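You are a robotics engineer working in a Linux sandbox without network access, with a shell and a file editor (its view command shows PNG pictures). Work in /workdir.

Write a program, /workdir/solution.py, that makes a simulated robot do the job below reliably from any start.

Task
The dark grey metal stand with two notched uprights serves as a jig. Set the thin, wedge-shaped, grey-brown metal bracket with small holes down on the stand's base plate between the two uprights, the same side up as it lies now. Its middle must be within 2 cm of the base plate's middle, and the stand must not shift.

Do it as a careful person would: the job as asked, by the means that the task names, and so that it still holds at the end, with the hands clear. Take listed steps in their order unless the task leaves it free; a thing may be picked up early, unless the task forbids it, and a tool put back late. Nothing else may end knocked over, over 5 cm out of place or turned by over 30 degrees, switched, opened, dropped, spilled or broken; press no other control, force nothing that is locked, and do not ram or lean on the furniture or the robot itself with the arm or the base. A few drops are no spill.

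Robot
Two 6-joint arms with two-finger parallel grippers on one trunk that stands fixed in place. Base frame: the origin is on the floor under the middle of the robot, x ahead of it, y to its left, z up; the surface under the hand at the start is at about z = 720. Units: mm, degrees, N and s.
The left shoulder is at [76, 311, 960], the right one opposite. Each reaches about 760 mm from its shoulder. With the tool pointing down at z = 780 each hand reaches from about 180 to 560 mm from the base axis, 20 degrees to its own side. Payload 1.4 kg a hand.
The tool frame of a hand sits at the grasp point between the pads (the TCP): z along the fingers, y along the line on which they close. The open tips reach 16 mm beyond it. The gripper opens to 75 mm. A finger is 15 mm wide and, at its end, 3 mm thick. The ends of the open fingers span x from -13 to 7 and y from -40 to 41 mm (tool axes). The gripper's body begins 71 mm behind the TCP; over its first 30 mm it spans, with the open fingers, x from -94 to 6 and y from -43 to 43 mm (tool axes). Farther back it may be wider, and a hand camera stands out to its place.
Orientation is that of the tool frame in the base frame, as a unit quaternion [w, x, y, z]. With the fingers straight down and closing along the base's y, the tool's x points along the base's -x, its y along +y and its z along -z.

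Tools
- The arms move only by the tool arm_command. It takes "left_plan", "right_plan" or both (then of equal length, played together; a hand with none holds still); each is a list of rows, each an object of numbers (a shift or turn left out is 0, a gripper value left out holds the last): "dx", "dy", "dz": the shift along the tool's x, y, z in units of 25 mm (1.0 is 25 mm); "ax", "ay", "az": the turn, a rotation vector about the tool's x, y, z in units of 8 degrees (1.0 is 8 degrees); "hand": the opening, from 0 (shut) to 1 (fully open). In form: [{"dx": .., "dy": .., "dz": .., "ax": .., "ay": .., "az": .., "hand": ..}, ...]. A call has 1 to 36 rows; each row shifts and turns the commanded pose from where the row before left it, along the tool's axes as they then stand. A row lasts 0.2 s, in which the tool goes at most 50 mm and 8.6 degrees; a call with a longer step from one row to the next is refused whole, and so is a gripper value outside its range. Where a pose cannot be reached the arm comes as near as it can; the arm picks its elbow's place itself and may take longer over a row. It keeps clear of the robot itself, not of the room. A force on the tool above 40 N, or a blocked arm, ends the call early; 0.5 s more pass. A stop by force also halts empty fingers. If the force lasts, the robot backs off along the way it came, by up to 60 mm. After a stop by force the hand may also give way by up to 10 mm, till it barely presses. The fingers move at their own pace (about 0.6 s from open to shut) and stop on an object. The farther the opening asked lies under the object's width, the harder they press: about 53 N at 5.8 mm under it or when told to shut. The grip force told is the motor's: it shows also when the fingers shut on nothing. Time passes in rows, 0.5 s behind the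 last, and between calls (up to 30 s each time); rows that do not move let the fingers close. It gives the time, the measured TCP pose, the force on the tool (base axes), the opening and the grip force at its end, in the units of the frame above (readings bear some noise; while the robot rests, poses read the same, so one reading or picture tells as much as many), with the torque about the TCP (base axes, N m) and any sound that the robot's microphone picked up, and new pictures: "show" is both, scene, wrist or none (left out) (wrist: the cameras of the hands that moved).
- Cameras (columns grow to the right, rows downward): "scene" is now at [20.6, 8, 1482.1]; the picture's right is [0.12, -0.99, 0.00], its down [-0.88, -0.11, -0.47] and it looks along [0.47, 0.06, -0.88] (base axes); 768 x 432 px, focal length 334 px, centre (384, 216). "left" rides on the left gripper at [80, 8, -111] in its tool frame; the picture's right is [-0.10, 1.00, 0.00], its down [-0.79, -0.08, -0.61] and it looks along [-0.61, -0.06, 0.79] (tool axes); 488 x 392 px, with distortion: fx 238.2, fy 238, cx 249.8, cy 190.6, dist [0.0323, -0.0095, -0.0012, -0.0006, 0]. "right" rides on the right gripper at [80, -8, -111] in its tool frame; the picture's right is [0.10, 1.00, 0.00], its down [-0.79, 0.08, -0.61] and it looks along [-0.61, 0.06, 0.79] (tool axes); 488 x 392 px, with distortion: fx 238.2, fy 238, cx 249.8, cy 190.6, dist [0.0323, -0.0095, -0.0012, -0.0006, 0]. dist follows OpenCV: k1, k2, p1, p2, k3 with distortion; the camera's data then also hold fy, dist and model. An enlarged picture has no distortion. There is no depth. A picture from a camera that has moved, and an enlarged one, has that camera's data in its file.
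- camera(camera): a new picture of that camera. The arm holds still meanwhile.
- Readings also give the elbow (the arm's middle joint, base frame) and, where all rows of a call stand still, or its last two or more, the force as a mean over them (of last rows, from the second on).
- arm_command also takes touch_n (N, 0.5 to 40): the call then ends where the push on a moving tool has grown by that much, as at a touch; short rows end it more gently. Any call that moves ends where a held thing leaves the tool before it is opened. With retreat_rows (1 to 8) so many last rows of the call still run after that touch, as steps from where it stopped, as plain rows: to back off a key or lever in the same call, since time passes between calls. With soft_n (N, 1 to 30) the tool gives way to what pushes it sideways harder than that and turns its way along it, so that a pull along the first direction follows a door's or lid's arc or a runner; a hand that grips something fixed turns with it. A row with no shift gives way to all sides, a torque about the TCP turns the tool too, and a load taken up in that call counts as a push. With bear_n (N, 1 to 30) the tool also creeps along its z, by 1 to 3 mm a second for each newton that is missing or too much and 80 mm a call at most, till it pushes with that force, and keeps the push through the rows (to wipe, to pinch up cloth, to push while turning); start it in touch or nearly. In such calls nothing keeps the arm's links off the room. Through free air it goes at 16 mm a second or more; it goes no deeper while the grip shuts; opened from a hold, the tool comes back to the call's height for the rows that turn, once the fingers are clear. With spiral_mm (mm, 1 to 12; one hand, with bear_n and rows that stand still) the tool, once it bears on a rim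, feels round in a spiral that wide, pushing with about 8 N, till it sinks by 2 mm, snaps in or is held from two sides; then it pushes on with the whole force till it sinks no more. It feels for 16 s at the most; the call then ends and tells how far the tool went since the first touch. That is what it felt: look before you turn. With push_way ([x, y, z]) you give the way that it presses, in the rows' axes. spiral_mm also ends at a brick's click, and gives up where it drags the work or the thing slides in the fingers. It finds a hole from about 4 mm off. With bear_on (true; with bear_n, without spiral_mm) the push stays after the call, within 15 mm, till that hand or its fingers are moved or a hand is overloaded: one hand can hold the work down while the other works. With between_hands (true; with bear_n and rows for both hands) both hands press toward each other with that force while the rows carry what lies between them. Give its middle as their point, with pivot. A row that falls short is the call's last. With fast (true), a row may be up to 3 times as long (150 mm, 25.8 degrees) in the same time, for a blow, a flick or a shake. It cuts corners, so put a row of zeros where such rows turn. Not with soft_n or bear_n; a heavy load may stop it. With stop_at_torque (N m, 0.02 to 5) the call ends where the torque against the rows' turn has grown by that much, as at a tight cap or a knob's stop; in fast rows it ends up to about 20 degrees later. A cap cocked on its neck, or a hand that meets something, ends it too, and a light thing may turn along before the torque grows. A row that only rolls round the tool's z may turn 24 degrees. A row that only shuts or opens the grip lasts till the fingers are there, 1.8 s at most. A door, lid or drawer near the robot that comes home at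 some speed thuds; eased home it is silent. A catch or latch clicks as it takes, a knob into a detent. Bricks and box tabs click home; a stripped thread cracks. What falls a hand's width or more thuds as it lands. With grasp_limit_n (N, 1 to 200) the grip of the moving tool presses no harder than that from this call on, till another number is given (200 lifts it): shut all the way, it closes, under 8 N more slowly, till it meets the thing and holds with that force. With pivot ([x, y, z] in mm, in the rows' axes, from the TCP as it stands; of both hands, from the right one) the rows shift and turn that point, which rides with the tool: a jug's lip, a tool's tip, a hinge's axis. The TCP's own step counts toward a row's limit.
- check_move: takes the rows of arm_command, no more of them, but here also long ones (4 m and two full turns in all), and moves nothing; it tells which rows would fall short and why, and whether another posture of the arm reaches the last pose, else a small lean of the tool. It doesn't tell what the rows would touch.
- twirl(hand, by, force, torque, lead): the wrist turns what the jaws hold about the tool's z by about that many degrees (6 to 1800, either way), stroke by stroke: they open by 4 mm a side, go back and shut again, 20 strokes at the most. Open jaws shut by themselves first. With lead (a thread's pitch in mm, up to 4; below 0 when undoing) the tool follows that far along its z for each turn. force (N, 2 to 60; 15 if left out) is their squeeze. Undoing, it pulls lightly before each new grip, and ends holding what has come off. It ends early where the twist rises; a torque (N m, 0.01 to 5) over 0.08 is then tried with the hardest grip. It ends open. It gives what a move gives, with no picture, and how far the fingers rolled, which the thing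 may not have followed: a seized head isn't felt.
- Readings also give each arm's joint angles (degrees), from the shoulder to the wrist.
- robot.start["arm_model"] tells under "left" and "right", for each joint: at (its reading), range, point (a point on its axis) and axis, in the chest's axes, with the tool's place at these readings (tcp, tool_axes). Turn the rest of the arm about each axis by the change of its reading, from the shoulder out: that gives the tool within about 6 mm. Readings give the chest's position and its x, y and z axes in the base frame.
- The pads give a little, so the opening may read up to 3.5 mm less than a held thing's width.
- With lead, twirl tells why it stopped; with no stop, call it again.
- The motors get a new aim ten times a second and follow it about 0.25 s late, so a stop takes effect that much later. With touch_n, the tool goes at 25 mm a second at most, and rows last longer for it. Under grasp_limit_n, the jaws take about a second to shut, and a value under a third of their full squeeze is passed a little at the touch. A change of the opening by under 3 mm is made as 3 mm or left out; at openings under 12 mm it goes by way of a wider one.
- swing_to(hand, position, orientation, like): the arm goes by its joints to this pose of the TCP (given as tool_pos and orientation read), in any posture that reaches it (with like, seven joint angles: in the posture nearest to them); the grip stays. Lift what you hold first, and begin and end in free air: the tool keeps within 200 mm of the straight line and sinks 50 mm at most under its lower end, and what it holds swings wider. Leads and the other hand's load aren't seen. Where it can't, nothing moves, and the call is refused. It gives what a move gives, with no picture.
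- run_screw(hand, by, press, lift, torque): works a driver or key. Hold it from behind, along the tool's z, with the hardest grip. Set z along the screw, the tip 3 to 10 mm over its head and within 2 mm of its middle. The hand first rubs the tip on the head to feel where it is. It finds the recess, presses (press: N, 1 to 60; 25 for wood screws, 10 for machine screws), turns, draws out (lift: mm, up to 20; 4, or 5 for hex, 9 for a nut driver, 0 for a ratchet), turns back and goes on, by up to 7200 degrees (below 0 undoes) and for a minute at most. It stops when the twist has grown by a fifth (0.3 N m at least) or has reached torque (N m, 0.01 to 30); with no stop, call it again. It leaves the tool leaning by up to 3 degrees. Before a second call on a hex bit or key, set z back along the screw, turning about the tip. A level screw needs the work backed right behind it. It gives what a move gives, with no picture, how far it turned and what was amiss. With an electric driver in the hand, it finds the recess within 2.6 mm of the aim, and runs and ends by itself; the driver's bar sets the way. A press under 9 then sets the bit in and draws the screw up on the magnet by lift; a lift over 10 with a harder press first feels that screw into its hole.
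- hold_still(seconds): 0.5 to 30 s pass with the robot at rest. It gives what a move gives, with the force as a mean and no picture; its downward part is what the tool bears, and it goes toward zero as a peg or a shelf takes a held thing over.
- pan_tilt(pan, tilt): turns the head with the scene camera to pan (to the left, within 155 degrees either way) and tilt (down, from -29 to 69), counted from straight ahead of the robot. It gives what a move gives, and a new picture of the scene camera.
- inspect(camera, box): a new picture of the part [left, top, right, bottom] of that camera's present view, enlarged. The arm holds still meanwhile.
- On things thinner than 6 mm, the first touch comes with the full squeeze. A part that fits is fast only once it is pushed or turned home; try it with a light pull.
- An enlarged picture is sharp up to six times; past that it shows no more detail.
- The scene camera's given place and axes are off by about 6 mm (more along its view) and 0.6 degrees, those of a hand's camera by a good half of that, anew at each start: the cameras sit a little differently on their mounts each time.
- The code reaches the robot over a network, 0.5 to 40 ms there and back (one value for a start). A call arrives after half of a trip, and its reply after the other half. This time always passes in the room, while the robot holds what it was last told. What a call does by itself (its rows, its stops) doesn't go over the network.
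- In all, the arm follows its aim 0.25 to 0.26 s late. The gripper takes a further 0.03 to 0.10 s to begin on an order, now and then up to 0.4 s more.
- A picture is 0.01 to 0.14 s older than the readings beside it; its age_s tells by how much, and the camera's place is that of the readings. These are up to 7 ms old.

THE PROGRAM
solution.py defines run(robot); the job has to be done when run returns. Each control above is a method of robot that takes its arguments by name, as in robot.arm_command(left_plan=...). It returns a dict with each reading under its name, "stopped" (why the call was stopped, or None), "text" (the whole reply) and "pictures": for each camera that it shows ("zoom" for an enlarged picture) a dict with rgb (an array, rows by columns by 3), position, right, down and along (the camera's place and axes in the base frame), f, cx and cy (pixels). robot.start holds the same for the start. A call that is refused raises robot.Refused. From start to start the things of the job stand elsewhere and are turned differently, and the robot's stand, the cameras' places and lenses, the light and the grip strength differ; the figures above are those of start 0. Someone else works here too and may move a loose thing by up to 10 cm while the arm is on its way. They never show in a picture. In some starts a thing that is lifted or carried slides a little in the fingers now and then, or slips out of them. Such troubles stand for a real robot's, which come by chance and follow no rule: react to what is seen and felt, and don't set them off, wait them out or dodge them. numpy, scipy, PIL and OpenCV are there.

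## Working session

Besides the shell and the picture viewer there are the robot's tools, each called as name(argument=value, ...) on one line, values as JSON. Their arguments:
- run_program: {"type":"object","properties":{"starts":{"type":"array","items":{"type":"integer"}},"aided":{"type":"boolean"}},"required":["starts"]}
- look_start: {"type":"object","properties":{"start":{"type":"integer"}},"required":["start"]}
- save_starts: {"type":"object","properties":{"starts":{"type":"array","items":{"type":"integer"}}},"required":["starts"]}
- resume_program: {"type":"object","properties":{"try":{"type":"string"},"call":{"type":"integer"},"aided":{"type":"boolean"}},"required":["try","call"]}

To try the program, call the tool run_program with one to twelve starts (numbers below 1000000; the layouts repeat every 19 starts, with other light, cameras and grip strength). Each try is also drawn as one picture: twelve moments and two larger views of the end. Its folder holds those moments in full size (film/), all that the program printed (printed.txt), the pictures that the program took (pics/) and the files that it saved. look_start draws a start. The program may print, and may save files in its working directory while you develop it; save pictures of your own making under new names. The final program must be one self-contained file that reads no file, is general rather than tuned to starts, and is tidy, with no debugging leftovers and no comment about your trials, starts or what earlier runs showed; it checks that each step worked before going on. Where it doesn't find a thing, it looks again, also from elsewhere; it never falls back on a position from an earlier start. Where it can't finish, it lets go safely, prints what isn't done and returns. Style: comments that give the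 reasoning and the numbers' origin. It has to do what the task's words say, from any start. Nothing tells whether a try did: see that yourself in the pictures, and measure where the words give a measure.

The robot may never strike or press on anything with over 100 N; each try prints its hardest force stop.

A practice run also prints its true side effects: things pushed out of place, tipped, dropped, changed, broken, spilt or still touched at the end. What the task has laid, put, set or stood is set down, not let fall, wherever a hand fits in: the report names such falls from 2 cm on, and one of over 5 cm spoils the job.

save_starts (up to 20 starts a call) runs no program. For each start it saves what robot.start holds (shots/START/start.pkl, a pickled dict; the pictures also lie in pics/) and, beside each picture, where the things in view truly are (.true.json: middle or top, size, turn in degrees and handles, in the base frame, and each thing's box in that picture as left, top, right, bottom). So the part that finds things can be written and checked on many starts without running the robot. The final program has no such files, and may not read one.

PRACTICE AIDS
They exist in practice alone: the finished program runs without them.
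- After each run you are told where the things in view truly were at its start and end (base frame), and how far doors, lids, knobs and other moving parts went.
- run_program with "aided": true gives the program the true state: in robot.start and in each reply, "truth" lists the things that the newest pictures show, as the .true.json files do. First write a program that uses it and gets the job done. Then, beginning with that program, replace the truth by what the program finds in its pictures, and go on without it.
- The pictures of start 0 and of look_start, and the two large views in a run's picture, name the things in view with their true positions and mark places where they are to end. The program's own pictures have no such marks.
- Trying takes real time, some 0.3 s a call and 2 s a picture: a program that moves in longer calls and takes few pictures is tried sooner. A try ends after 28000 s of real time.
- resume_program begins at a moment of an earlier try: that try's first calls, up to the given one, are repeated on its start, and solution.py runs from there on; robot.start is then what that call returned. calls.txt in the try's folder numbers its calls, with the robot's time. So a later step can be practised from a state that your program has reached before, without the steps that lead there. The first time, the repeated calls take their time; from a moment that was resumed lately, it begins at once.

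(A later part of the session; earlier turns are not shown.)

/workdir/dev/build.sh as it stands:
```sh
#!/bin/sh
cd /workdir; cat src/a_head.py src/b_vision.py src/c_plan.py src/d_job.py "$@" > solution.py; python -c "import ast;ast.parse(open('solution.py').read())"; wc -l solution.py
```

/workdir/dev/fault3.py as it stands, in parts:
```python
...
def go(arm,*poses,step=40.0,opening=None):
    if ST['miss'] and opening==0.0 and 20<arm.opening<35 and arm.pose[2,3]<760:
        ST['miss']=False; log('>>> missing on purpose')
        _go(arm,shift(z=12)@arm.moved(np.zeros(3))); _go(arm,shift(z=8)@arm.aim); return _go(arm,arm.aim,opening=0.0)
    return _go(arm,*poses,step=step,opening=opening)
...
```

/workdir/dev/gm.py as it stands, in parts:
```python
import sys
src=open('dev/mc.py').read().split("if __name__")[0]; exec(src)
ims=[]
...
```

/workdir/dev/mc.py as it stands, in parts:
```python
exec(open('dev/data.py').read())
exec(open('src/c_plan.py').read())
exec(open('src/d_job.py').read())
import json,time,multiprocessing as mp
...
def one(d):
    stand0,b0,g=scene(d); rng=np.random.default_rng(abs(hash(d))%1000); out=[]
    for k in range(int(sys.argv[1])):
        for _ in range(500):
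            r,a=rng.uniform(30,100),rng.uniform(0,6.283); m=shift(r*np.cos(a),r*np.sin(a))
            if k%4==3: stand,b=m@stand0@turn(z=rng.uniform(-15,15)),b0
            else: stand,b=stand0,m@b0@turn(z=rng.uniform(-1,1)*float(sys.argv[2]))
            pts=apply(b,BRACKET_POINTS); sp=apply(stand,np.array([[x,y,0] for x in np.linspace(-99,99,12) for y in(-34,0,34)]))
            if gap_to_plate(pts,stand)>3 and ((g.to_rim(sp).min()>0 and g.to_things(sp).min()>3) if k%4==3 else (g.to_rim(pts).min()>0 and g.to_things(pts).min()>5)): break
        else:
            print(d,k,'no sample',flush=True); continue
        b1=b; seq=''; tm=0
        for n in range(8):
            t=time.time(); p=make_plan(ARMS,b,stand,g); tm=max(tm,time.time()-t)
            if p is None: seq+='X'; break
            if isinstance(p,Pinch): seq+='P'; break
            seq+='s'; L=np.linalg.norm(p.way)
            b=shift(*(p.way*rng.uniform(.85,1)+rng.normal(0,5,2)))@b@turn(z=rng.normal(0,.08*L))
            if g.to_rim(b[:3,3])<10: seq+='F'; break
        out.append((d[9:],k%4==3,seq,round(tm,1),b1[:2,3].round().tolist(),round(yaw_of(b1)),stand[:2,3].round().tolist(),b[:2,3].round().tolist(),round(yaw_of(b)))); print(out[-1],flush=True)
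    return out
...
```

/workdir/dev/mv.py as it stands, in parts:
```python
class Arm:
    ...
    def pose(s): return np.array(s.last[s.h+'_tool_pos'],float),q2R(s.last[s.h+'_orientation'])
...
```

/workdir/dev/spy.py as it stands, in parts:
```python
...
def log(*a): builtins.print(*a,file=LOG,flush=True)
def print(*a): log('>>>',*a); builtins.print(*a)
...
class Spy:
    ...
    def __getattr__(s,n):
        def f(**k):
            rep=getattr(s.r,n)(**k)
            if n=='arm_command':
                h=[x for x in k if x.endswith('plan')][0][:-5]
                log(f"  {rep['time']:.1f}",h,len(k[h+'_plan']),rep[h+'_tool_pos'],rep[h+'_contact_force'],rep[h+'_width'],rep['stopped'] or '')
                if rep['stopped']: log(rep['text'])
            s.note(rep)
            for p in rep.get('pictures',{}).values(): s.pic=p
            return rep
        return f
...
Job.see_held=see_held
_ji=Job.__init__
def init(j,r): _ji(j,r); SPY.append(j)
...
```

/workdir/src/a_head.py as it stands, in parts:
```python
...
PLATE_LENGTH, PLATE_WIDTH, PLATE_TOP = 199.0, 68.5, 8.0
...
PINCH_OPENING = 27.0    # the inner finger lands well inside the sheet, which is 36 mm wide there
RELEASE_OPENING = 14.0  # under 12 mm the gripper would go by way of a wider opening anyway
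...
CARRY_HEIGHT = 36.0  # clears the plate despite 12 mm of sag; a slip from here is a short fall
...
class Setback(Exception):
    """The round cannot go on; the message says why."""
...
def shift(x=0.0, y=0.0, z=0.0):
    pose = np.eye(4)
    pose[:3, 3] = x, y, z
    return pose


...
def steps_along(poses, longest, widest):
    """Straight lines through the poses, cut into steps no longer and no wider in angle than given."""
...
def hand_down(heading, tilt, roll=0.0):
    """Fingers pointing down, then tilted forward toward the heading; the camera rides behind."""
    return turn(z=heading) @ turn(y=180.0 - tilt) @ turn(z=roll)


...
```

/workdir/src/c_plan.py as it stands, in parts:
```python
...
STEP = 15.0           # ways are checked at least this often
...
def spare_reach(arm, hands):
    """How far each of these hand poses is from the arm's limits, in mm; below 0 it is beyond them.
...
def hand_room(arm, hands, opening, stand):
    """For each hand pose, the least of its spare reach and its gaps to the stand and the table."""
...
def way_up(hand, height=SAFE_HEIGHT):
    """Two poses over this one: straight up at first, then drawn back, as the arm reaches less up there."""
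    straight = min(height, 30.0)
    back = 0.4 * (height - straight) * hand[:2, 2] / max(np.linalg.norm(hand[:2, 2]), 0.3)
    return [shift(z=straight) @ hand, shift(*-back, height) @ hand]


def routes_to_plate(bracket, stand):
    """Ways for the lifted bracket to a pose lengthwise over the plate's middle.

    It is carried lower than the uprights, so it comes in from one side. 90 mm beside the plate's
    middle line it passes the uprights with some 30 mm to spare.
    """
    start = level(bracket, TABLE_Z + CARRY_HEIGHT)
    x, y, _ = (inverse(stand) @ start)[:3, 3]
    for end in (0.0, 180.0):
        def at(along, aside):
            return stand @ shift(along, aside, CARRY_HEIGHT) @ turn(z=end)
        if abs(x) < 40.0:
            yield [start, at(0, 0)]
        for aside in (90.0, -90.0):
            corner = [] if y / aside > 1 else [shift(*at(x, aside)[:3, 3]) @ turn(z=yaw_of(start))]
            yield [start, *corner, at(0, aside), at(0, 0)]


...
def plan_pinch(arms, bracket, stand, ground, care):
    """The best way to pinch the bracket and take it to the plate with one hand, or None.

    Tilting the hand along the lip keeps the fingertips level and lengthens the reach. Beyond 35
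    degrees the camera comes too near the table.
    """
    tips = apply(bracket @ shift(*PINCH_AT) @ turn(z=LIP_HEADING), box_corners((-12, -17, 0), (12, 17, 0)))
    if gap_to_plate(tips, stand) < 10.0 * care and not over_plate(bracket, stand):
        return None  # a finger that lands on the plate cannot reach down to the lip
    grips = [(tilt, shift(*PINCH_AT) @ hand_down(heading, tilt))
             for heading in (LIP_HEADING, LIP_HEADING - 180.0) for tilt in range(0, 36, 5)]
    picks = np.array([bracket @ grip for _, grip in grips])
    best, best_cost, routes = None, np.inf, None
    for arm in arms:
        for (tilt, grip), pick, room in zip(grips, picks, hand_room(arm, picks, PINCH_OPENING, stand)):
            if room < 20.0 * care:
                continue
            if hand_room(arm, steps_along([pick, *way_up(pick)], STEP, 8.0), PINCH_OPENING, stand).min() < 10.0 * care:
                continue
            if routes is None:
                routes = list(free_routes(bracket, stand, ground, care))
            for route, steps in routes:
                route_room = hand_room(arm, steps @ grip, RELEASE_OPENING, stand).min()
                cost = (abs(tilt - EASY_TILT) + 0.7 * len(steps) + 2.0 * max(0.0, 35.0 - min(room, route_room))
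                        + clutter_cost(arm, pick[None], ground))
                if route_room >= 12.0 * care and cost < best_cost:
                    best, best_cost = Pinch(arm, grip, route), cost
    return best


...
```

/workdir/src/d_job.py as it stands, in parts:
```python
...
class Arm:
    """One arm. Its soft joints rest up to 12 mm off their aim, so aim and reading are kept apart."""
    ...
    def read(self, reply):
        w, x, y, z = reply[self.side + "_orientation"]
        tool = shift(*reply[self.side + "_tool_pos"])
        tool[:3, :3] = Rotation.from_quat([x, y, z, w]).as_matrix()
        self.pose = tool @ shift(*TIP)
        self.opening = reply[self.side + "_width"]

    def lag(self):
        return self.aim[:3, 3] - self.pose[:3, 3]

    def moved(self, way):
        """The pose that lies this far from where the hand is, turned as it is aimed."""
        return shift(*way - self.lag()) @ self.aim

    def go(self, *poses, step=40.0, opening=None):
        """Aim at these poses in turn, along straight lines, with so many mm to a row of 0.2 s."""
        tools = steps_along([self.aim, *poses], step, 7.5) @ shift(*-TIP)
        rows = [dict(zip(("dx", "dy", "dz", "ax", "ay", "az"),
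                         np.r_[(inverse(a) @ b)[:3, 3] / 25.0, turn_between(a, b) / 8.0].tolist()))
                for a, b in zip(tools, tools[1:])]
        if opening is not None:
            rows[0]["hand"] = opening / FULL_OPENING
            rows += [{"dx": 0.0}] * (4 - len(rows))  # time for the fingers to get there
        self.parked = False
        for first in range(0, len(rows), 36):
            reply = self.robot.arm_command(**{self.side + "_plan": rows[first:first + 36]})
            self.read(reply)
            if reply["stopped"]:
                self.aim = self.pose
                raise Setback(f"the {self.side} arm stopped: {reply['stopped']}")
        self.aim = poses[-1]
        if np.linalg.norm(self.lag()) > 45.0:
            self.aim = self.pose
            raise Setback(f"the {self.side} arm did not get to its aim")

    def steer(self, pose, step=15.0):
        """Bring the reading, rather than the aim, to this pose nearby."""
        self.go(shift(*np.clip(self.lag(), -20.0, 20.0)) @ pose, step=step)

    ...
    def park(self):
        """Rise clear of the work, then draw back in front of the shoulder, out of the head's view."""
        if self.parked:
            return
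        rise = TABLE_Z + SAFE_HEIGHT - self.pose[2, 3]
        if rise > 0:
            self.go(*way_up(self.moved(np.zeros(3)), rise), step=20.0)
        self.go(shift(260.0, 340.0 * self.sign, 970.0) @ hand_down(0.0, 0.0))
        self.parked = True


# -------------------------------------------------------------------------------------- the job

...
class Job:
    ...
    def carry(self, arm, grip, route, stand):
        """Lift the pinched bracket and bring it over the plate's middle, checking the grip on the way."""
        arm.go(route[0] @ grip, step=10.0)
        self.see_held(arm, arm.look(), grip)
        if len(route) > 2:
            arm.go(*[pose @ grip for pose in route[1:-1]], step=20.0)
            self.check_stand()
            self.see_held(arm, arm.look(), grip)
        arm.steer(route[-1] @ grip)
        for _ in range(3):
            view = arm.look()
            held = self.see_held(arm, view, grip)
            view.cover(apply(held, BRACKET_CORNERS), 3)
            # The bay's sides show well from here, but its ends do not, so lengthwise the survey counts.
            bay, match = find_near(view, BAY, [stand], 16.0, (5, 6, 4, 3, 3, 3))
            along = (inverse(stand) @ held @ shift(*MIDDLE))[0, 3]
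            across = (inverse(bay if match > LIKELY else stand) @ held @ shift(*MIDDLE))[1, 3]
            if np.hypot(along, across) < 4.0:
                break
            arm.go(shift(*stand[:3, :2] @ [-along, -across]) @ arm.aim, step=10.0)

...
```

```bash
cd /workdir && grep "SURVEY\|PLAN\|>>>\|offset" -B1 runs/016_start49/log.txt | grep -v "^--\|^  [0-9]" | cut -c1-175
```

```text
    see 1 bracket 1 match 1.80 [565.8  89.4 720. ] -136 vs guess [ 0.6  0.3 -0. ] [-0.  -0.   0.3]
SURVEY scene [565.8  89.4 720. ] -136 [ 475.7 -273.5] -135 rel [-318.9 -195.2] 
PLAN ('Slide', ('left', 35, -66), array([  0, -60]))
    see 3 bracket 1 match 1.81 [565.6  89.4 720. ] -136 vs guess [-2.1  0.1 -0. ] [-0.  -0.   0.4]
SURVEY scene [565.6  89.4 720. ] -136 [ 475.6 -273.5] -135 rel [-318.9 -195.2] 
PLAN ('Slide', ('left', 35, -66), array([  0, -60]))
    see 5 bracket 1 match 1.80 [565.7  89.4 720. ] -136 vs guess [ 0.6  0.2 -0. ] [-0.  -0.   0.3]
SURVEY scene [565.7  89.4 720. ] -136 [ 475.6 -273.4] -135 rel [-318.9 -195.1] 
PLAN ('Slide', ('left', 35, -66), array([  0, -60]))
    see 6 bracket 1 match 1.49 [599.3  93.  729.9] -137 vs guess [-26.5  21.    9.9] [ 2.8  2.8 -1. ]
>>> Looking again: the bracket lies 28 mm from where it was thought to be.
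    see 8 bracket 1 match 1.81 [565.5  89.4 720. ] -136 vs guess [-2.1  0.1 -0. ] [-0.  -0.   0.3]
SURVEY scene [565.5  89.4 720. ] -136 [ 475.6 -273.5] -135 rel [-318.9 -195.2] 
PLAN ('Slide', ('left', 35, -66), array([  0, -60]))
    see 11 bracket 1 match 1.71 [591.   94.8 730.8] -134 vs guess [-0.6  1.8 -0.3] [-0.3 -0.1  1.2]
    offset [24.9  5.7  9.8] miss [-3.9 -0.9  2.8]
    see 13 bracket 1 match 1.84 [570.3  31.1 720. ] -137 vs guess [-1.  -0.6 -0. ] [-0.  -0.  -0.7]
SURVEY scene [570.3  31.1 720. ] -137 [ 475.7 -273.7] -135 rel [-281.4 -150.6] 
PLAN ('Pinch', ('right', 35, -18), [array([570.,  31.]), array([ 413., -210.]), array([ 476., -274.])])
    see 14 bracket 1 match 1.75 [604.5  61.1 721.7] -138 vs guess [-45.5   1.6   1.7] [-1.6  3.3 -1. ]
>>> Looking again: the bracket lies 40 mm from where it was thought to be.
    see 16 bracket 1 match 1.85 [570.4  31.4 720. ] -137 vs guess [-1.3 -0.7 -0. ] [-0.  -0.  -0.7]
SURVEY scene [570.4  31.4 720. ] -137 [ 475.7 -273.5] -135 rel [-281.5 -150.6] 
PLAN ('Slide', ('left', 35, -70), array([-40, -20]))
    see 19 bracket 1 match 1.71 [595.5  34.2 732.2] -136 vs guess [-0.3  2.5  0.6] [-0.8 -0.1  1.5]
    offset [24.3  3.7 11.3] miss [-1.9  0.2  2.2]
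    see 21 bracket 1 match 1.83 [530.4  12.2 720. ] -137 vs guess [-0.5  0.1 -0. ] [-0.  -0.  -1.2]
SURVEY scene [530.4  12.2 720. ] -137 [ 475.8 -273.4] -135 rel [-239.4 -164.9] 
PLAN ('Pinch', ('right', 35, -18), [array([530.,  12.]), array([ 413., -209.]), array([ 476., -273.])])
    see 24 bracket 1 match 1.65 [560.7  35.8 723.8] -138 vs guess [-0.8  0.2  0.5] [-0.1 -0.1  0.1]
    offset [27.9 24.7  0.7] miss [-7.3  0.4  1.3]
>>> missing on purpose
>>> Looking again: the bracket is not in the fingers.
    see 28 bracket 1 match 1.83 [531.9  13.3 720. ] -137 vs guess [-0.8 -1.  -0. ] [-0.  -0.  -1.2]
SURVEY scene [531.9  13.3 720. ] -137 [ 475.6 -273.3] -135 rel [-241.2 -164.6] 
PLAN ('Pinch', ('right', 35, -18), [array([532.,  13.]), array([ 412., -209.]), array([ 476., -273.])])
    see 31 bracket 1 match 1.65 [562.   36.2 723.5] -139 vs guess [0.1 0.4 0.5] [ 0.1 -0.3  0. ]
    offset [28.7 23.1  1.3] miss [-7.6  0.6  0.8]
    see 43 bracket 1 match 1.82 [ 479.7 -272.2  728. ] -134 vs guess [ 0.5 -5.8 -0. ] [-0.  -0.   1.6]
SURVEY scene [ 479.7 -272.2  728. ] -134 [ 475.8 -273.4] -135 rel [-3.6  1.9] 
>>> again on purpose 6.878736595302752
PLAN ('Pinch', ('right', 20, -18), [array([ 480., -272.]), array([ 476., -273.])])
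    see 46 bracket 1 match 1.67 [ 509.6 -255.   728.1] -136 vs guess [ 1.4  0.8 -0.4] [ 0.1  0.3 -0. ]
    offset [30.9 20.1  1. ] miss [-5.8  0.2  0.5]
    see 53 bracket 1 match 1.81 [ 474.4 -275.   728. ] -133 vs guess [ 0.5 -4.7 -0. ] [-0.  -0.   2.7]
SURVEY scene [ 474.4 -275.   728. ] -133 [ 475.9 -273.4] -135 rel [2.2 0.1] 
>>> Done: the bracket lies on the base plate, 1 mm from its middle.
```

```bash
cd /workdir && awk '/SURVEY/{n++} n<3' runs/016_start61/log.txt | grep -v "bared 0.0\| see " | cut -c1-175; grep -h "PLAN\|>>> scr" runs/016_start46/log.txt runs/016_start51/log.txt | cut -c1-120
```

```text
  1.1 left 3 [267.9, 341.2, 985.5] [3.0, 2.6, 2.0] 75.0 
  2.5 right 4 [266.1, -338.1, 987.2] [3.3, -0.3, 1.9] 75.0 
SURVEY scene [481.8  -3.3 720. ] -135 [ 313.8 -152.7] -135 rel [-224.4   14. ] 
PLAN ('Pinch', ('right', 20, -18), [array([482.,  -3.]), array([536., -57.]), array([ 378., -216.]), array([ 314., -153.])])
  7.2 right 10 [456.4, -31.7, 875.5] [-7.1, -5.9, -0.8] 27.4 
  8.3 right 3 [471.7, -22.4, 831.3] [-7.5, -5.0, 0.8] 27.4 
>>> scramble setback the bracket lies 15 mm from where it was thought to be
  9.5 right 3 [466.8, -25.6, 863.1] [-0.3, -0.5, -2.3] 27.4 
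  12.0 right 10 [265.1, -338.7, 983.8] [3.4, 0.3, 0.9] 27.4 
SURVEY scene [481.9  -3.3 720. ] -135 [ 313.9 -152.7] -135 rel [-224.4   14. ] 
PLAN ('Pinch', ('right', 20, -18), [array([482.,  -3.]), array([536., -57.]), array([ 378., -216.]), array([ 314., -153.])])
  16.5 right 10 [470.6, -35.5, 872.0] [-8.6, -6.0, -1.1] 27.4 
  17.6 right 3 [485.8, -26.2, 828.0] [-4.9, -3.1, 1.3] 27.4 
  19.1 right 4 [510.2, -12.8, 767.9] [-3.2, -1.6, 0.9] 27.4 
  20.0 right 2 [512.2, -10.2, 752.4] [-0.1, 0.5, 2.1] 27.4 
  21.4 right 4 [508.3, -14.4, 736.4] [2.5, 1.9, 3.6] 27.4 
  22.1 right 1 [509.2, -14.7, 736.4] [3.1, 2.7, 3.6] 27.4 
    offset [14.5 -3.2 -4. ] miss [ 0.2  0.7 -0.2]
  23.7 right 4 [510.8, -12.7, 736.7] [-1.6, -1.3, 3.4] 0.0 
  25.4 right 6 [507.4, -14.9, 764.1] [6.1, 3.6, -2.5] 0.0 
>>> scramble -90
  28.6 right 13 [490.3, -21.3, 775.3] [6.5, 4.0, 0.8] 0.0 
  30.8 right 8 [491.2, -20.3, 742.4] [-0.2, -1.5, 2.0] 0.0 
  31.5 right 1 [490.5, -20.4, 739.4] [3.0, 0.8, 2.6] 0.0 
  32.2 right 1 [491.2, -20.9, 738.5] [7.7, 5.1, 3.3] 0.0 
  32.9 right 1 [490.9, -20.6, 738.5] [3.7, 2.3, 3.1] 0.0 
  34.4 right 4 [489.9, -21.0, 737.6] [-4.9, -3.8, 2.3] 13.9 
  36.2 right 8 [479.1, -1.6, 827.8] [6.0, 5.0, -1.9] 13.9 
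>>> scramble setback the right arm did not get to its aim
  36.9 right 3 [476.2, -3.3, 831.5] [3.7, 2.9, -1.3] 13.9 
  39.6 right 11 [267.5, -344.4, 949.5] [4.8, 0.0, 1.7] 13.9 
PLAN ('Pinch', ('right', 20, -18), [array([517., -42.]), array([436., -80.]), array([373., -16.])])
>>> scramble -80
PLAN ('Slide', ('right', 25, 66), array([-20, -40]))
PLAN ('Slide', ('right', 25, 66), array([-20, -40]))
PLAN ('Pinch', ('right', 15, 162), [array([491., -74.]), array([436., -81.]), array([373., -16.])])
PLAN ('Pinch', ('right', 15, 162), [array([497., -70.]), array([436., -81.]), array([373., -16.])])
PLAN ('Pinch', ('left', 15, 162), [array([372., -18.]), array([373., -18.])])
PLAN ('Pinch', ('right', 20, -18), [array([466., -32.]), array([ 557., -123.]), array([ 445., -236.]), array([ 381., -17
PLAN ('Pinch', ('right', 20, -18), [array([465., -32.]), array([ 557., -123.]), array([ 444., -236.]), array([ 381., -17
PLAN ('Pinch', ('right', 20, -18), [array([465., -32.]), array([ 557., -124.]), array([ 444., -236.]), array([ 381., -17
PLAN ('Pinch', ('right', 20, -18), [array([466., -31.]), array([ 557., -123.]), array([ 444., -236.]), array([ 381., -17
PLAN ('Pinch', ('right', 20, -18), [array([ 376., -169.]), array([ 381., -172.])])
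```

```bash
cd /workdir && sed -n 28,40p runs/016_start61/calls.txt; cat > solution.py <<'E'
def run(robot):
    r=robot.start
    print(r['right_tool_pos'])
    for rows in ([{'dz':-1.0}]*7,[{'dx':0.0}],[{'dz':-1.0}]*2,[{'dz':1.0}]*2):
        r=robot.arm_command(right_plan=rows)
        print({k:v for k,v in r.items() if k not in('pictures','text') and not k.startswith(('left','chest'))}); print(r['text'][:500]); print()
E
```

```text
28 28.6 s arm_command
29 30.8 s arm_command
30 31.5 s arm_command
31 32.2 s arm_command
32 32.9 s arm_command
33 34.4 s arm_command
34 36.2 s arm_command
35 36.9 s arm_command
36 39.6 s arm_command
37 40.6 s pan_tilt
38 40.7 s inspect
39 41.1 s inspect
40 41.4 s inspect
```

resume_program(try="016_start61", call=33)

```text
start 61: the program ran to its end; ended at 38 s after 4 calls; force stops 0; side effects: none; picture: runs/017_start61/film.png
truly, at the start (base frame, mm): bent shield plate middle [490.0, -5.0, 722.0], turned -135.0 degrees; soldering iron rest middle [321.0, -154.0, 753.0], turned -45.0 degrees; solder sucker plunger middle [447.0, -295.0, 730.0], slid to -0.0 (shut 0.0, open 36.0); red meter probe middle [387.0, -378.0, 727.0], turned -135.0 degrees; blue solder sucker middle [524.0, -218.0, 730.0], turned -135.0 degrees; black meter probe middle [415.0, -406.0, 727.0], turned -135.0 degrees; red test lead middle [438.0, -472.0, 725.0]; block battery middle [608.0, -240.0, 744.0], turned -125.0 degrees; black test lead middle [474.0, -489.0, 724.0]; teal multimeter middle [615.0, -375.0, 741.0], turned -135.0 degrees; small flux brush middle [619.0, -97.0, 724.0], turned -133.0 degrees
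truly, at the end (base frame, mm): bent shield plate middle [497.0, -3.0, 722.0], turned 134.0 degrees; soldering iron rest middle [321.0, -154.0, 753.0], turned -45.0 degrees; small flux brush middle [619.0, -97.0, 724.0], turned -133.0 degrees; flux tin lid middle [658.0, -134.0, 739.0], turned -135.0 degrees; tin of flux paste middle [658.0, -134.0, 730.0], turned -135.0 degrees; blue solder sucker middle [524.0, -218.0, 730.0], turned -135.0 degrees; solder sucker release button middle [483.0, -259.0, 743.0], slid to -0.0 (shut 0.0, open 3.0); block battery middle [608.0, -240.0, 744.0], turned -125.0 degrees; solder sucker plunger middle [447.0, -295.0, 730.0], slid to -0.0 (shut 0.0, open 36.0); steel parts dish middle [774.0, -11.0, 741.0], turned -135.0 degrees; blackened glass fuse middle [774.0, -25.0, 737.0], turned -105.0 degrees; reel of solder wire middle [705.0, -264.0, 737.0], turned -135.0 degrees; multimeter dial middle [607.0, -367.0, 757.0], turned to 0.0 degrees (shut 0.0, open 180.0); red meter probe middle [387.0, -378.0, 727.0], turned -135.0 degrees; teal multimeter middle [615.0, -375.0, 741.0], turned -135.0 degrees; black meter probe middle [415.0, -406.0, 727.0], turned -135.0 degrees
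truly, parts that move: solder sucker plunger slides from 0 (shut) to 36 (open) mm: -0 at the start, -0 to -0 on the way, -0 at the end; red strip switch turns from -12 (shut) to 12 (open) degrees: -12 at the start, -12 to -12 on the way, -12 at the end; solder sucker release button slides from 0 (shut) to 3 (open) mm: -0 at the start, -0 to -0 on the way, -0 at the end; multimeter dial turns from 0 (shut) to 180 (open) degrees: 0 at the start, 0 to 0 on the way, 0 at the end
.002, 0.001, 1.0, 0.0]
left_contact_force: [2.4, 1.4, 1.8]
left_mean force: [2.94, 1.01, 1.13]
left_ft_torque: [-0.01, -0.01, -0.03]
left_width: 75.0
left_grip_force: 0.0
left_joint angles: [-9.3, -4.1, 0.0, 107.5, 76.4, 89.9, -9.4]
left_elbow: [61.0, 300.1, 1223.1]
right_tool_pos: [470.9, 8.0, 830.2]
right_orientation: [0.151, 0.512, 0.841, -0.091]
right_contact_force: [3.0, 1.7, 0.0]
right_mean force: [3.41, 2.15, -0.07]
right

{'stopped': None, 'time': 37.4, 'right_tool_pos': [468.1, 8.8, 831.1], 'right_orientation': [0.149, 0.512, 0.841, -0.093], 'right_contact_force': [3.0, 1.9, -0.5], 'right_ft_torque': [0.0, -0.01, 0.04], 'right_width': 13.9, 'right_grip_force': 0.1, 'right_joint angles': [38.9, 72.1, 0.0, 23.7, 88.6, 109.8, 102.3], 'right_elbow': [270.9, -130.1, 1040.9], 'right hand out of reach, approached as far as the arm can': 'row 1 (row 1: joint 4 at its end (1 is at the shoulder); short by 17.0 mm and 0.0 degrees)', "right joints allow a turn about the tool's z of": [10.0, 0.0], 'head pan, tilt': [0.0, 60.0]}
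time: 37.4
left_tool_pos: [267.1, 341.0, 985.0]
left_orientation: [0.002, 0.001, 1.0, 0.0]
left_contact_force: [3.1, 1.0, 0.8]
left_ft_torque: [0.0, -0.02, -0.02]
left_width: 75.0
left_grip_force: 0.1
left_joint angles: [-9.3, -4.1, 0.0, 107.5, 76.4, 89.9, -9.4]
left_elbow: [61.0, 300.1, 1223.1]
right_tool_pos: [468.1, 8.8, 831.1]
right_orientation: [0.149, 0.512, 0.841, -0.093]
right_contact_force: [3.0, 1.9, -0.5]
right_ft_torque: [0.0, -0.01, 0.04]
right_width: 13.9
right_grip_force: 0.1
righ

{'stopped': None, 'time': 38.3, 'right_tool_pos': [473.4, -1.6, 792.2], 'right_orientation': [0.149, 0.512, 0.841, -0.089], 'right_contact_force': [3.6, 3.6, -1.2], 'right_ft_torque': [-0.05, 0.06, -0.05], 'right_width': 13.9, 'right_grip_force': 0.1, 'right_joint angles': [37.5, 68.0, 0.0, 40.6, 74.9, 109.7, 100.8], 'right_elbow': [270.0, -139.1, 1058.7], "right joints allow a turn about the tool's z of": [10.0, -20.0], 'head pan, tilt': [0.0, 60.0]}
time: 38.3
left_tool_pos: [267.1, 341.0, 985.0]
left_orientation: [0.002, 0.001, 1.0, 0.0]
left_contact_force: [3.1, 1.0, 1.0]
left_ft_torque: [-0.02, -0.02, -0.04]
left_width: 75.0
left_grip_force: 0.0
left_joint angles: [-9.3, -4.1, 0.0, 107.5, 76.4, 89.9, -9.4]
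left_elbow: [61.0, 300.1, 1223.1]
right_tool_pos: [473.4, -1.6, 792.2]
right_orientation: [0.149, 0.512, 0.841, -0.089]
right_contact_force: [3.6, 3.6, -1.2]
right_ft_torque: [-0.05, 0.06, -0.05]
right_width: 13.9
right_grip_force: 0.1
```

```bash
cd /workdir && grep "^{\|^\[" runs/017_start61/printed.txt | sed "s/'right_contact_force.*right_elbow//" | cut -c1-600; cat runs/017_start61/calls.txt | tail -6
```

```text
[489.9, -21.2, 737.7]
{'stopped': None, 'time': 36.0, 'right_tool_pos': [471.0, 8.0, 830.4], 'right_orientation': [0.151, 0.512, 0.841, -0.09], ': [272.1, -130.1, 1040.9], 'right hand out of reach, approached as far as the arm can': 'row 5 (row 5: joint 4 at its end (1 is at the shoulder); short by 18.0 mm and 0.0 degrees)', "right joints allow a turn about the tool's z of": [10.0, 0.0], 'head pan, tilt': [0.0, 60.0]}
{'stopped': None, 'time': 36.7, 'right_tool_pos': [470.9, 8.0, 830.2], 'right_orientation': [0.151, 0.512, 0.841, -0.091], ': [272.1, -130.1, 1040.9], "right joints allow a turn about the tool's z of": [10.0, 0.0], 'head pan, tilt': [0.0, 60.0]}
{'stopped': None, 'time': 37.4, 'right_tool_pos': [468.1, 8.8, 831.1], 'right_orientation': [0.149, 0.512, 0.841, -0.093], ': [270.9, -130.1, 1040.9], 'right hand out of reach, approached as far as the arm can': 'row 1 (row 1: joint 4 at its end (1 is at the shoulder); short by 17.0 mm and 0.0 degrees)', "right joints allow a turn about the tool's z of": [10.0, 0.0], 'head pan, tilt': [0.0, 60.0]}
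{'stopped': None, 'time': 38.3, 'right_tool_pos': [473.4, -1.6, 792.2], 'right_orientation': [0.149, 0.512, 0.841, -0.089], ': [270.0, -139.1, 1058.7], "right joints allow a turn about the tool's z of": [10.0, -20.0], 'head pan, tilt': [0.0, 60.0]}
32 32.9 s arm_command
33 34.4 s arm_command
34 36.0 s arm_command
35 36.7 s arm_command
36 37.4 s arm_command
37 38.3 s arm_command
```

```bash
cd /workdir && python - <<'E'
s=open('dev/mc.py').read()
s=s.replace("            if p is None: seq+='X'; break\n","""            if p is None: seq+='X'; break
            home=shift(260.0,340.0*p.arm.sign,970.0)@hand_down(0,0)
            first=b@p.grip; last=(shift(z=PLATE_TOP-CARRY_HEIGHT)@p.route[-1]@p.grip) if isinstance(p,Pinch) else shift(*p.way)@first
            sr=lambda ps: round(float(spare_reach(p.arm,steps_along(ps,15,8.)).min()))
            print('TR',type(p).__name__,sr([home,way_up(first)[-1]]),sr([last,*way_up(last)]),round(float(hand_room(p.arm,steps_along([last,*way_up(last)],15,8.),14.,stand).min())),sr([way_up(last)[-1],home]),flush=True)
""")
open('dev/mc_tr.py','w').write(s)
E
export OMP_NUM_THREADS=1 OPENBLAS_NUM_THREADS=1; timeout 400 python dev/mc_tr.py 8 30 > /tmp/mc.txt 2>&1;  timeout 170 python dev/mc_tr.py 4 180 > /tmp/mc2.txt 2>&1; python - <<'E'
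import numpy as np
for f in('/tmp/mc.txt','/tmp/mc2.txt'):
    for k in('Pinch','Slide'):
        a=np.array([[int(x) for x in l.split()[2:]] for l in open(f) if l.startswith('TR '+k)])
        print(f,k,len(a)); print(np.sort(a,axis=0)[:12].T)
E
```

```text
/tmp/mc.txt Pinch 151
[[17 30 33 34 36 37 37 37 38 38 38 39]
 [ 6  6  6  6  6  9 14 18 18 23 23 23]
 [ 6  6  6  6  6  9 14 18 18 23 23 23]
 [43 43 44 44 44 44 44 44 44 44 44 44]]
/tmp/mc.txt Slide 125
[[35 39 41 43 43 44 44 44 44 44 44 44]
 [ 9 11 11 17 18 23 26 26 27 28 28 29]
 [ 8  8  9  9  9  9 12 13 13 17 19 19]
 [38 39 39 40 42 43 44 44 44 44 44 44]]
/tmp/mc2.txt Pinch 75
[[  8  11  12  12  12  12  13  13  13  14  14  16]
 [-33   7  14  18  19  21  21  22  23  23  23  24]
 [-33   7  14  16  16  16  16  17  18  19  21  21]
 [-33  40  43  44  44  44  44  44  44  44  44  44]]
/tmp/mc2.txt Slide 69
[[30 33 38 42 42 42 43 44 44 44 44 44]
 [18 23 26 27 27 31 37 40 41 41 42 54]
 [ 4  9  9  9 13 14 19 22 23 24 27 27]
 [44 44 44 44 44 44 44 44 44 44 44 44]]
```

```bash
cd /workdir && python - <<'E'
p='src/d_job.py'; s=open(p).read()
def rep(a,b):
    global s
    assert s.count(a)==1,a
    s=s.replace(a,b)
rep('''            if reply["stopped"]:
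                self.aim = self.pose
                raise Setback(f"the {self.side} arm stopped: {reply['stopped']}")
''','''            # A row that is out of reach ends the call too. The next call starts where the arm got to.
            trouble = reply["stopped"] or next((key for key in reply if "out of reach" in key), None)
            if trouble:
                self.aim = self.pose
                raise Setback(f"the {self.side} arm stopped short ({trouble})")
''')
rep('''        if rise > 0:
            self.go(*way_up(self.moved(np.zeros(3)), rise), step=20.0)
        self.go(shift(260.0, 340.0 * self.sign, 970.0) @ hand_down(0.0, 0.0))
        self.parked = True
''','''        if rise > 0:
            with contextlib.suppress(Setback):  # the way on rises as well, and is easier on the joints
                self.go(*way_up(self.moved(np.zeros(3)), rise), step=20.0)
        self.go(shift(260.0, 340.0 * self.sign, 970.0) @ hand_down(0.0, 0.0))
        self.aim = self.pose  # the arm hardly sags here, so this clears any error that a stop has left in the aim
        self.parked = True
''')
rep('''        arm.steer(route[-1] @ grip)
''','''        for pose in route[-2:]:  # the sag is taken out before the bracket comes over the plate's edge
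            arm.steer(pose @ grip)
''')
open(p,'w').write(s)

p='src/c_plan.py'; s=open(p).read()
rep('''def routes_to_plate(''','''def room_above(arm, hand, opening, stand):
    """The least room on the way up from this hand pose."""
    return hand_room(arm, steps_along([hand, *way_up(hand)], STEP, 8.0), opening, stand).min()


def routes_to_plate(''')
rep('''            if room < 20.0 * care:
                continue
            if hand_room(arm, steps_along([pick, *way_up(pick)], STEP, 8.0), PINCH_OPENING, stand).min() < 10.0 * care:
                continue
''','''            if room < 20.0 * care or room_above(arm, pick, PINCH_OPENING, stand) < 10.0 * care:
                continue
''')
rep('''                if route_room >= 12.0 * care and cost < best_cost:
''','''                if (route_room >= 12.0 * care and cost < best_cost
                        and room_above(arm, steps[-1] @ grip, RELEASE_OPENING, stand) >= 0.0):
''')
open(p,'w').write(s)

p='dev/spy.py'; s=open(p).read()
rep('''                if rep['stopped']: log(rep['text'])
''','''                if rep['stopped']: log(rep['text'])
                for q in rep:
                    if not q.startswith(('left_','right_','chest','head')) and q not in('stopped','time','text','pictures','truth') and 'allow a turn' not in q: log('>>> KEY',q,rep[q])
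''')
rep("_ji=Job.__init__","""_g0=Arm.go
def go0(arm,*a,**k):
    _g0(arm,*a,**k); log('       lag',arm.lag(),'h %.0f'%(arm.pose[2,3]-720))
Arm.go=go0
_ji=Job.__init__""")
open(p,'w').write(s)
E
export OMP_NUM_THREADS=1 OPENBLAS_NUM_THREADS=1; timeout 400 python dev/mc.py 8 30 > /tmp/mc.txt 2>&1; grep -v "P', " /tmp/mc.txt | sort | uniq | head; sed -i 's/_go(arm,shift(z=12)@arm.moved(np.zeros(3))); _go(arm,shift(z=8)@arm.aim)/_go(arm,shift(z=12)@arm.moved(np.zeros(3))); _go(arm,shift(z=10)@arm.aim)/' dev/fault3.py; dev/build.sh dev/spy.py dev/fault3.py
```

```text
('start60', True, 'X', 5.9, [605.0, 117.0], -135, [665.0, -55.0], [605.0, 117.0], -135)
('start60', True, 'X', 7.1, [605.0, 117.0], -135, [632.0, -27.0], [605.0, 117.0], -135)
Counter({(False, 'sP'): 61, (False, 'P'): 35, (False, 'ssP'): 17, (True, 'P'): 15, (True, 'sP'): 15, (True, 'ssP'): 6, (True, 'X'): 2, (False, 'sssP'): 1})
max time [5.9, 7.1, 7.1, 7.4, 11.4]
1047 solution.py
```

run_program(starts=[61,46,65,42])

```text
start 61: the program ran to its end; ended at 154 s after 159 calls; force stops 0; side effects: none; picture: runs/018_start61/film.png
truly, at the start (base frame, mm): bent shield plate middle [490.0, -5.0, 722.0], turned -135.0 degrees; soldering iron rest middle [321.0, -154.0, 753.0], turned -45.0 degrees; solder sucker plunger middle [447.0, -295.0, 730.0], slid to -0.0 (shut 0.0, open 36.0); red meter probe middle [387.0, -378.0, 727.0], turned -135.0 degrees; blue solder sucker middle [524.0, -218.0, 730.0], turned -135.0 degrees; black meter probe middle [415.0, -406.0, 727.0], turned -135.0 degrees; red test lead middle [438.0, -472.0, 725.0]; block battery middle [608.0, -240.0, 744.0], turned -125.0 degrees; black test lead middle [474.0, -489.0, 724.0]; teal multimeter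 middle [615.0, -375.0, 741.0], turned -135.0 degrees; small flux brush middle [619.0, -97.0, 724.0], turned -133.0 degrees
truly, at the end (base frame, mm): bent shield plate middle [323.0, -155.0, 730.0], turned 43.0 degrees; soldering iron rest middle [321.0, -154.0, 753.0], turned -45.0 degrees; red meter probe middle [387.0, -378.0, 727.0], turned -135.0 degrees; black meter probe middle [415.0, -406.0, 727.0], turned -135.0 degrees; solder sucker plunger middle [447.0, -295.0, 730.0], slid to -0.0 (shut 0.0, open 36.0); solder sucker release button middle [483.0, -259.0, 743.0], slid to -0.0 (shut 0.0, open 3.0); red test lead middle [438.0, -472.0, 725.0]; black test lead middle [474.0, -489.0, 724.0]; blue solder sucker middle [524.0, -218.0, 730.0], turned -135.0 degrees; multimeter dial middle [607.0, -367.0, 757.0], turned to 0.0 degrees (shut 0.0, open 180.0); teal multimeter middle [615.0, -375.0, 741.0], turned -135.0 degrees; block battery middle [608.0, -240.0, 744.0], turned -125.0 degrees
truly, parts that move: solder sucker plunger slides from 0 (shut) to 36 (open) mm: -0 at the start, -0 to -0 on the way, -0 at the end; multimeter dial turns from 0 (shut) to 180 (open) degrees: 0 at the start, 0 to 0 on the way, 0 at the end; solder sucker release button slides from 0 (shut) to 3 (open) mm: -0 at the start, -0 to -0 on the way, -0 at the end
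Looking again: the bracket lies 15 mm from where it was thought to be.
Looking again: the bracket is not in the fingers.
Done: the bracket lies on the base plate, 4 mm from its middle.

start 46: the program ran to its end; ended at 142 s after 144 calls; force stops 0; side effects: none; picture: runs/018_start46/film.png
truly, at the start (base frame, mm): bent shield plate middle [518.0, -48.0, 722.0], turned -135.0 degrees; soldering iron rest middle [373.0, -23.0, 753.0], turned -45.0 degrees; solder sucker plunger middle [482.0, -260.0, 730.0], slid to -0.0 (shut 0.0, open 36.0); solder sucker release button middle [518.0, -224.0, 743.0], slid to -0.0 (shut 0.0, open 3.0); red meter probe middle [422.0, -342.0, 727.0], turned -135.0 degrees; blue solder sucker middle [560.0, -183.0, 730.0], turned -135.0 degrees; black meter probe middle [450.0, -370.0, 727.0], turned -135.0 degrees; red test lead middle [473.0, -437.0, 725.0]; block battery middle [643.0, -205.0, 744.0], turned -125.0 degrees; multimeter dial middle [643.0, -332.0, 757.0], turned to 0.0 degrees (shut 0.0, open 180.0); black test lead middle [509.0, -454.0, 724.0]; teal multimeter middle [651.0, -339.0, 741.0], turned -135.0 degrees; small flux brush middle [655.0, -61.0, 724.0], turned -133.0 degrees; flux tin lid middle [693.0, -99.0, 739.0], turned -135.0 degrees; tin of flux paste middle [693.0, -99.0, 730.0], turned -135.0 degrees; reel of solder wire middle [741.0, -229.0, 737.0], turned -135.0 degrees
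truly, at the end (base frame, mm): bent shield plate middle [375.0, -22.0, 730.0], turned 46.0 degrees; soldering iron rest middle [373.0, -23.0, 753.0], turned -45.0 degrees; red meter probe middle [422.0, -342.0, 727.0], turned -135.0 degrees; black meter probe middle [450.0, -370.0, 727.0], turned -135.0 degrees; solder sucker plunger middle [482.0, -260.0, 730.0], slid to -0.0 (shut 0.0, open 36.0); red test lead middle [473.0, -437.0, 725.0]; black test lead middle [509.0, -454.0, 724.0]; blue solder sucker middle [560.0, -183.0, 730.0], turned -135.0 degrees; multimeter dial middle [643.0, -332.0, 757.0], turned to 0.0 degrees (shut 0.0, open 180.0)
truly, parts that move: solder sucker plunger slides from 0 (shut) to 36 (open) mm: -0 at the start, -0 to -0 on the way, -0 at the end; solder sucker release button slides from 0 (shut) to 3 (open) mm: -0 at the start, -0 to -0 on the way, -0 at the end; multimeter dial turns from 0 (shut) to 180 (open) degrees: 0 at the start, 0 to 0 on the way, 0 at the end
Looking again: the bracket is not in the fingers.
Done: the bracket lies on the base plate, 2 mm from its middle.

start 65: the program ran to its end; ended at 152 s after 160 calls; force stops 0; side effects: none; picture: runs/018_start65/film.png
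truly, at the start (base frame, mm): bent shield plate middle [518.0, -48.0, 722.0], turned -135.0 degrees; soldering iron rest middle [373.0, -23.0, 753.0], turned -45.0 degrees; solder sucker plunger middle [482.0, -260.0, 730.0], slid to -0.0 (shut 0.0, open 36.0); solder sucker release button middle [518.0, -224.0, 743.0], slid to -0.0 (shut 0.0, open 3.0); red meter probe middle [422.0, -342.0, 727.0], turned -135.0 degrees; blue solder sucker middle [560.0, -183.0, 730.0], turned -135.0 degrees; black meter probe middle [450.0, -370.0, 727.0], turned -135.0 degrees; small flux brush middle [655.0, -61.0, 724.0], turned -133.0 degrees; red test lead middle [473.0, -437.0, 725.0]; block battery middle [644.0, -205.0, 744.0], turned -125.0 degrees
truly, at the end (base frame, mm): bent shield plate middle [376.0, -21.0, 730.0], turned -136.0 degrees; soldering iron rest middle [373.0, -23.0, 753.0], turned -45.0 degrees; red meter probe middle [422.0, -342.0, 727.0], turned -135.0 degrees; black meter probe middle [450.0, -370.0, 727.0], turned -135.0 degrees; solder sucker plunger middle [482.0, -260.0, 730.0], slid to -0.0 (shut 0.0, open 36.0); red test lead middle [473.0, -437.0, 725.0]; solder sucker release button middle [518.0, -224.0, 743.0], slid to -0.0 (shut 0.0, open 3.0); black test lead middle [509.0, -454.0, 724.0]; blue solder sucker middle [560.0, -183.0, 730.0], turned -135.0 degrees; multimeter dial middle [643.0, -332.0, 757.0], turned to 0.0 degrees (shut 0.0, open 180.0)
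truly, parts that move: solder sucker plunger slides from 0 (shut) to 36 (open) mm: -0 at the start, -0 to -0 on the way, -0 at the end; solder sucker release button slides from 0 (shut) to 3 (open) mm: -0 at the start, -0 to -0 on the way, -0 at the end; multimeter dial turns from 0 (shut) to 180 (open) degrees: 0 at the start, 0 to 0 on the way, 0 at the end
Looking again: the bracket is not in the fingers.
Done: the bracket lies on the base plate, 6 mm from its middle.

start 42: the program ran to its end; ended at 132 s after 139 calls; force stops 0; side effects: none; picture: runs/018_start42/film.png
truly, at the start (base frame, mm): bent shield plate middle [490.0, -5.0, 722.0], turned -135.0 degrees; soldering iron rest middle [321.0, -154.0, 753.0], turned -45.0 degrees; solder sucker release button middle [483.0, -259.0, 743.0], slid to -0.0 (shut 0.0, open 3.0); solder sucker plunger middle [447.0, -295.0, 730.0], slid to -0.0 (shut 0.0, open 36.0); blue solder sucker middle [524.0, -218.0, 730.0], turned -135.0 degrees; red meter probe middle [387.0, -378.0, 727.0], turned -135.0 degrees; black meter probe middle [415.0, -406.0, 727.0], turned -135.0 degrees; block battery middle [608.0, -240.0, 744.0], turned -125.0 degrees; multimeter dial middle [607.0, -367.0, 757.0], turned to 0.0 degrees (shut 0.0, open 180.0); red test lead middle [438.0, -472.0, 725.0]; small flux brush middle [619.0, -97.0, 724.0], turned -133.0 degrees; flux tin lid middle [658.0, -134.0, 739.0], turned -135.0 degrees; teal multimeter middle [615.0, -375.0, 741.0], turned -135.0 degrees; tin of flux paste middle [658.0, -134.0, 730.0], turned -135.0 degrees; black test lead middle [474.0, -489.0, 724.0]; reel of solder wire middle [705.0, -264.0, 737.0], turned -135.0 degrees
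truly, at the end (base frame, mm): bent shield plate middle [322.0, -153.0, 730.0], turned -136.0 degrees; soldering iron rest middle [321.0, -154.0, 753.0], turned -45.0 degrees; red meter probe middle [387.0, -378.0, 727.0], turned -135.0 degrees; black meter probe middle [415.0, -406.0, 727.0], turned -135.0 degrees; solder sucker plunger middle [447.0, -295.0, 730.0], slid to -0.0 (shut 0.0, open 36.0); solder sucker release button middle [483.0, -259.0, 743.0], slid to -0.0 (shut 0.0, open 3.0); red test lead middle [438.0, -472.0, 725.0]; black test lead middle [474.0, -489.0, 724.0]; blue solder sucker middle [524.0, -218.0, 730.0], turned -135.0 degrees; multimeter dial middle [607.0, -367.0, 757.0], turned to 0.0 degrees (shut 0.0, open 180.0); teal multimeter middle [615.0, -375.0, 741.0], turned -135.0 degrees; block battery middle [608.0, -240.0, 744.0], turned -125.0 degrees
truly, parts that move: solder sucker release button slides from 0 (shut) to 3 (open) mm: -0 at the start, -0 to -0 on the way, -0 at the end; solder sucker plunger slides from 0 (shut) to 36 (open) mm: -0 at the start, -0 to -0 on the way, -0 at the end; multimeter dial turns from 0 (shut) to 180 (open) degrees: 0 at the start, 0 to 0 on the way, 0 at the end
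Looking again: the bracket is not in the fingers.
Done: the bracket lies on the base plate, 5 mm from its middle.
```

```bash
cd /workdir; grep -H "KEY\|scramble\|PLAN" runs/018_*/log.txt | sed 's/runs.018_//; s/.log.txt//; s/, \[array.*//' | cut -c1-200; python - <<'E'
import re,glob,numpy as np
A=[]
for f in glob.glob('runs/018_*/log.txt'):
    for l in open(f):
        m=re.match(r'\s+lag \[(.*)\] h (-?\d+)',l)
        if m: A.append([*map(float,m[1].split()),float(m[2])])
A=np.array(A)
for lo,hi in((-20,12),(12,50),(50,200),(200,400)):
    a=A[(A[:,3]>=lo)&(A[:,3]<hi)]; n=np.linalg.norm(a[:,:3],axis=1)
    print(lo,hi,len(a),'norm max %.1f med %.1f'%(n.max(),np.median(n)),'z range',a[:,2].min(),a[:,2].max())
E
grep -A6 "missing on" runs/018_*/log.txt -A14 | grep "held" | cut -c1-140
```

```text
start42:PLAN ('Pinch', ('right', 20, -18)
start42:>>> scramble -90
start42:>>> KEY right hand out of reach, approached as far as the arm can row 7 (row 7: joint 4 at its end (1 is at the shoulder); short by 16.0 mm and 0.0 degrees)
start42:PLAN ('Slide', ('left', 25, 12), array([-40,   0]))
start42:PLAN ('Slide', ('left', 25, 12), array([-40,   0]))
start42:PLAN ('Pinch', ('right', 15, -18)
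start42:PLAN ('Pinch', ('right', 15, -18)
start42:PLAN ('Pinch', ('right', 20, -18)
start46:PLAN ('Pinch', ('right', 20, -18)
start46:>>> scramble -80
start46:PLAN ('Slide', ('right', 25, 66), array([-20, -40]))
start46:PLAN ('Slide', ('right', 25, 66), array([-20, -40]))
start46:PLAN ('Pinch', ('right', 20, 162)
start46:PLAN ('Pinch', ('right', 20, 162)
start46:PLAN ('Pinch', ('left', 20, 162)
start61:PLAN ('Pinch', ('right', 20, -18)
start61:>>> scramble setback the bracket lies 16 mm from where it was thought to be
start61:PLAN ('Pinch', ('right', 20, -18)
start61:>>> scramble -90
start61:>>> KEY right hand out of reach, approached as far as the arm can row 7 (row 7: joint 4 at its end (1 is at the shoulder); short by 19.0 mm and 0.0 degrees)
start61:PLAN ('Slide', ('left', 25, 14), array([-40,   0]))
start61:PLAN ('Slide', ('left', 25, 14), array([-40,   0]))
start61:PLAN ('Slide', ('left', 25, 14), array([-40,   0]))
start61:PLAN ('Pinch', ('right', 15, 162)
start61:PLAN ('Pinch', ('right', 20, 162)
start61:PLAN ('Pinch', ('right', 15, 162)
start65:PLAN ('Pinch', ('right', 20, -18)
start65:>>> scramble setback the bracket lies 16 mm from where it was thought to be
start65:PLAN ('Pinch', ('right', 20, -18)
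start65:>>> scramble -80
start65:PLAN ('Slide', ('right', 25, 63), array([  0, -40]))
start65:PLAN ('Slide', ('right', 25, 63), array([  0, -40]))
start65:PLAN ('Pinch', ('right', 15, -18)
start65:PLAN ('Pinch', ('right', 15, -18)
start65:PLAN ('Pinch', ('right', 20, -18)
-20 12 124 norm max 32.0 med 10.1 z range -20.0 7.8
12 50 134 norm max 22.6 med 7.8 z range -21.0 12.0
50 200 72 norm max 13.8 med 6.6 z range -12.9 10.1
200 400 31 norm max 6.1 med 2.7 z range -4.5 5.0
runs/018_start42/log.txt-    held ('1.23', [7.0, 1.0, 15.0]) ('1.72', [1.0, -3.0, 37.0])
runs/018_start46/log.txt-    held ('1.48', [-6.0, -3.0, 22.0]) ('1.85', [-1.0, -3.0, 31.0])
runs/018_start61/log.txt-    held ('1.08', [-22.0, 11.0, 0.0]) ('1.70', [-1.0, -1.0, 35.0])
runs/018_start65/log.txt-    held ('1.29', [6.0, -0.0, 12.0]) ('1.68', [0.0, -3.0, 33.0])
```

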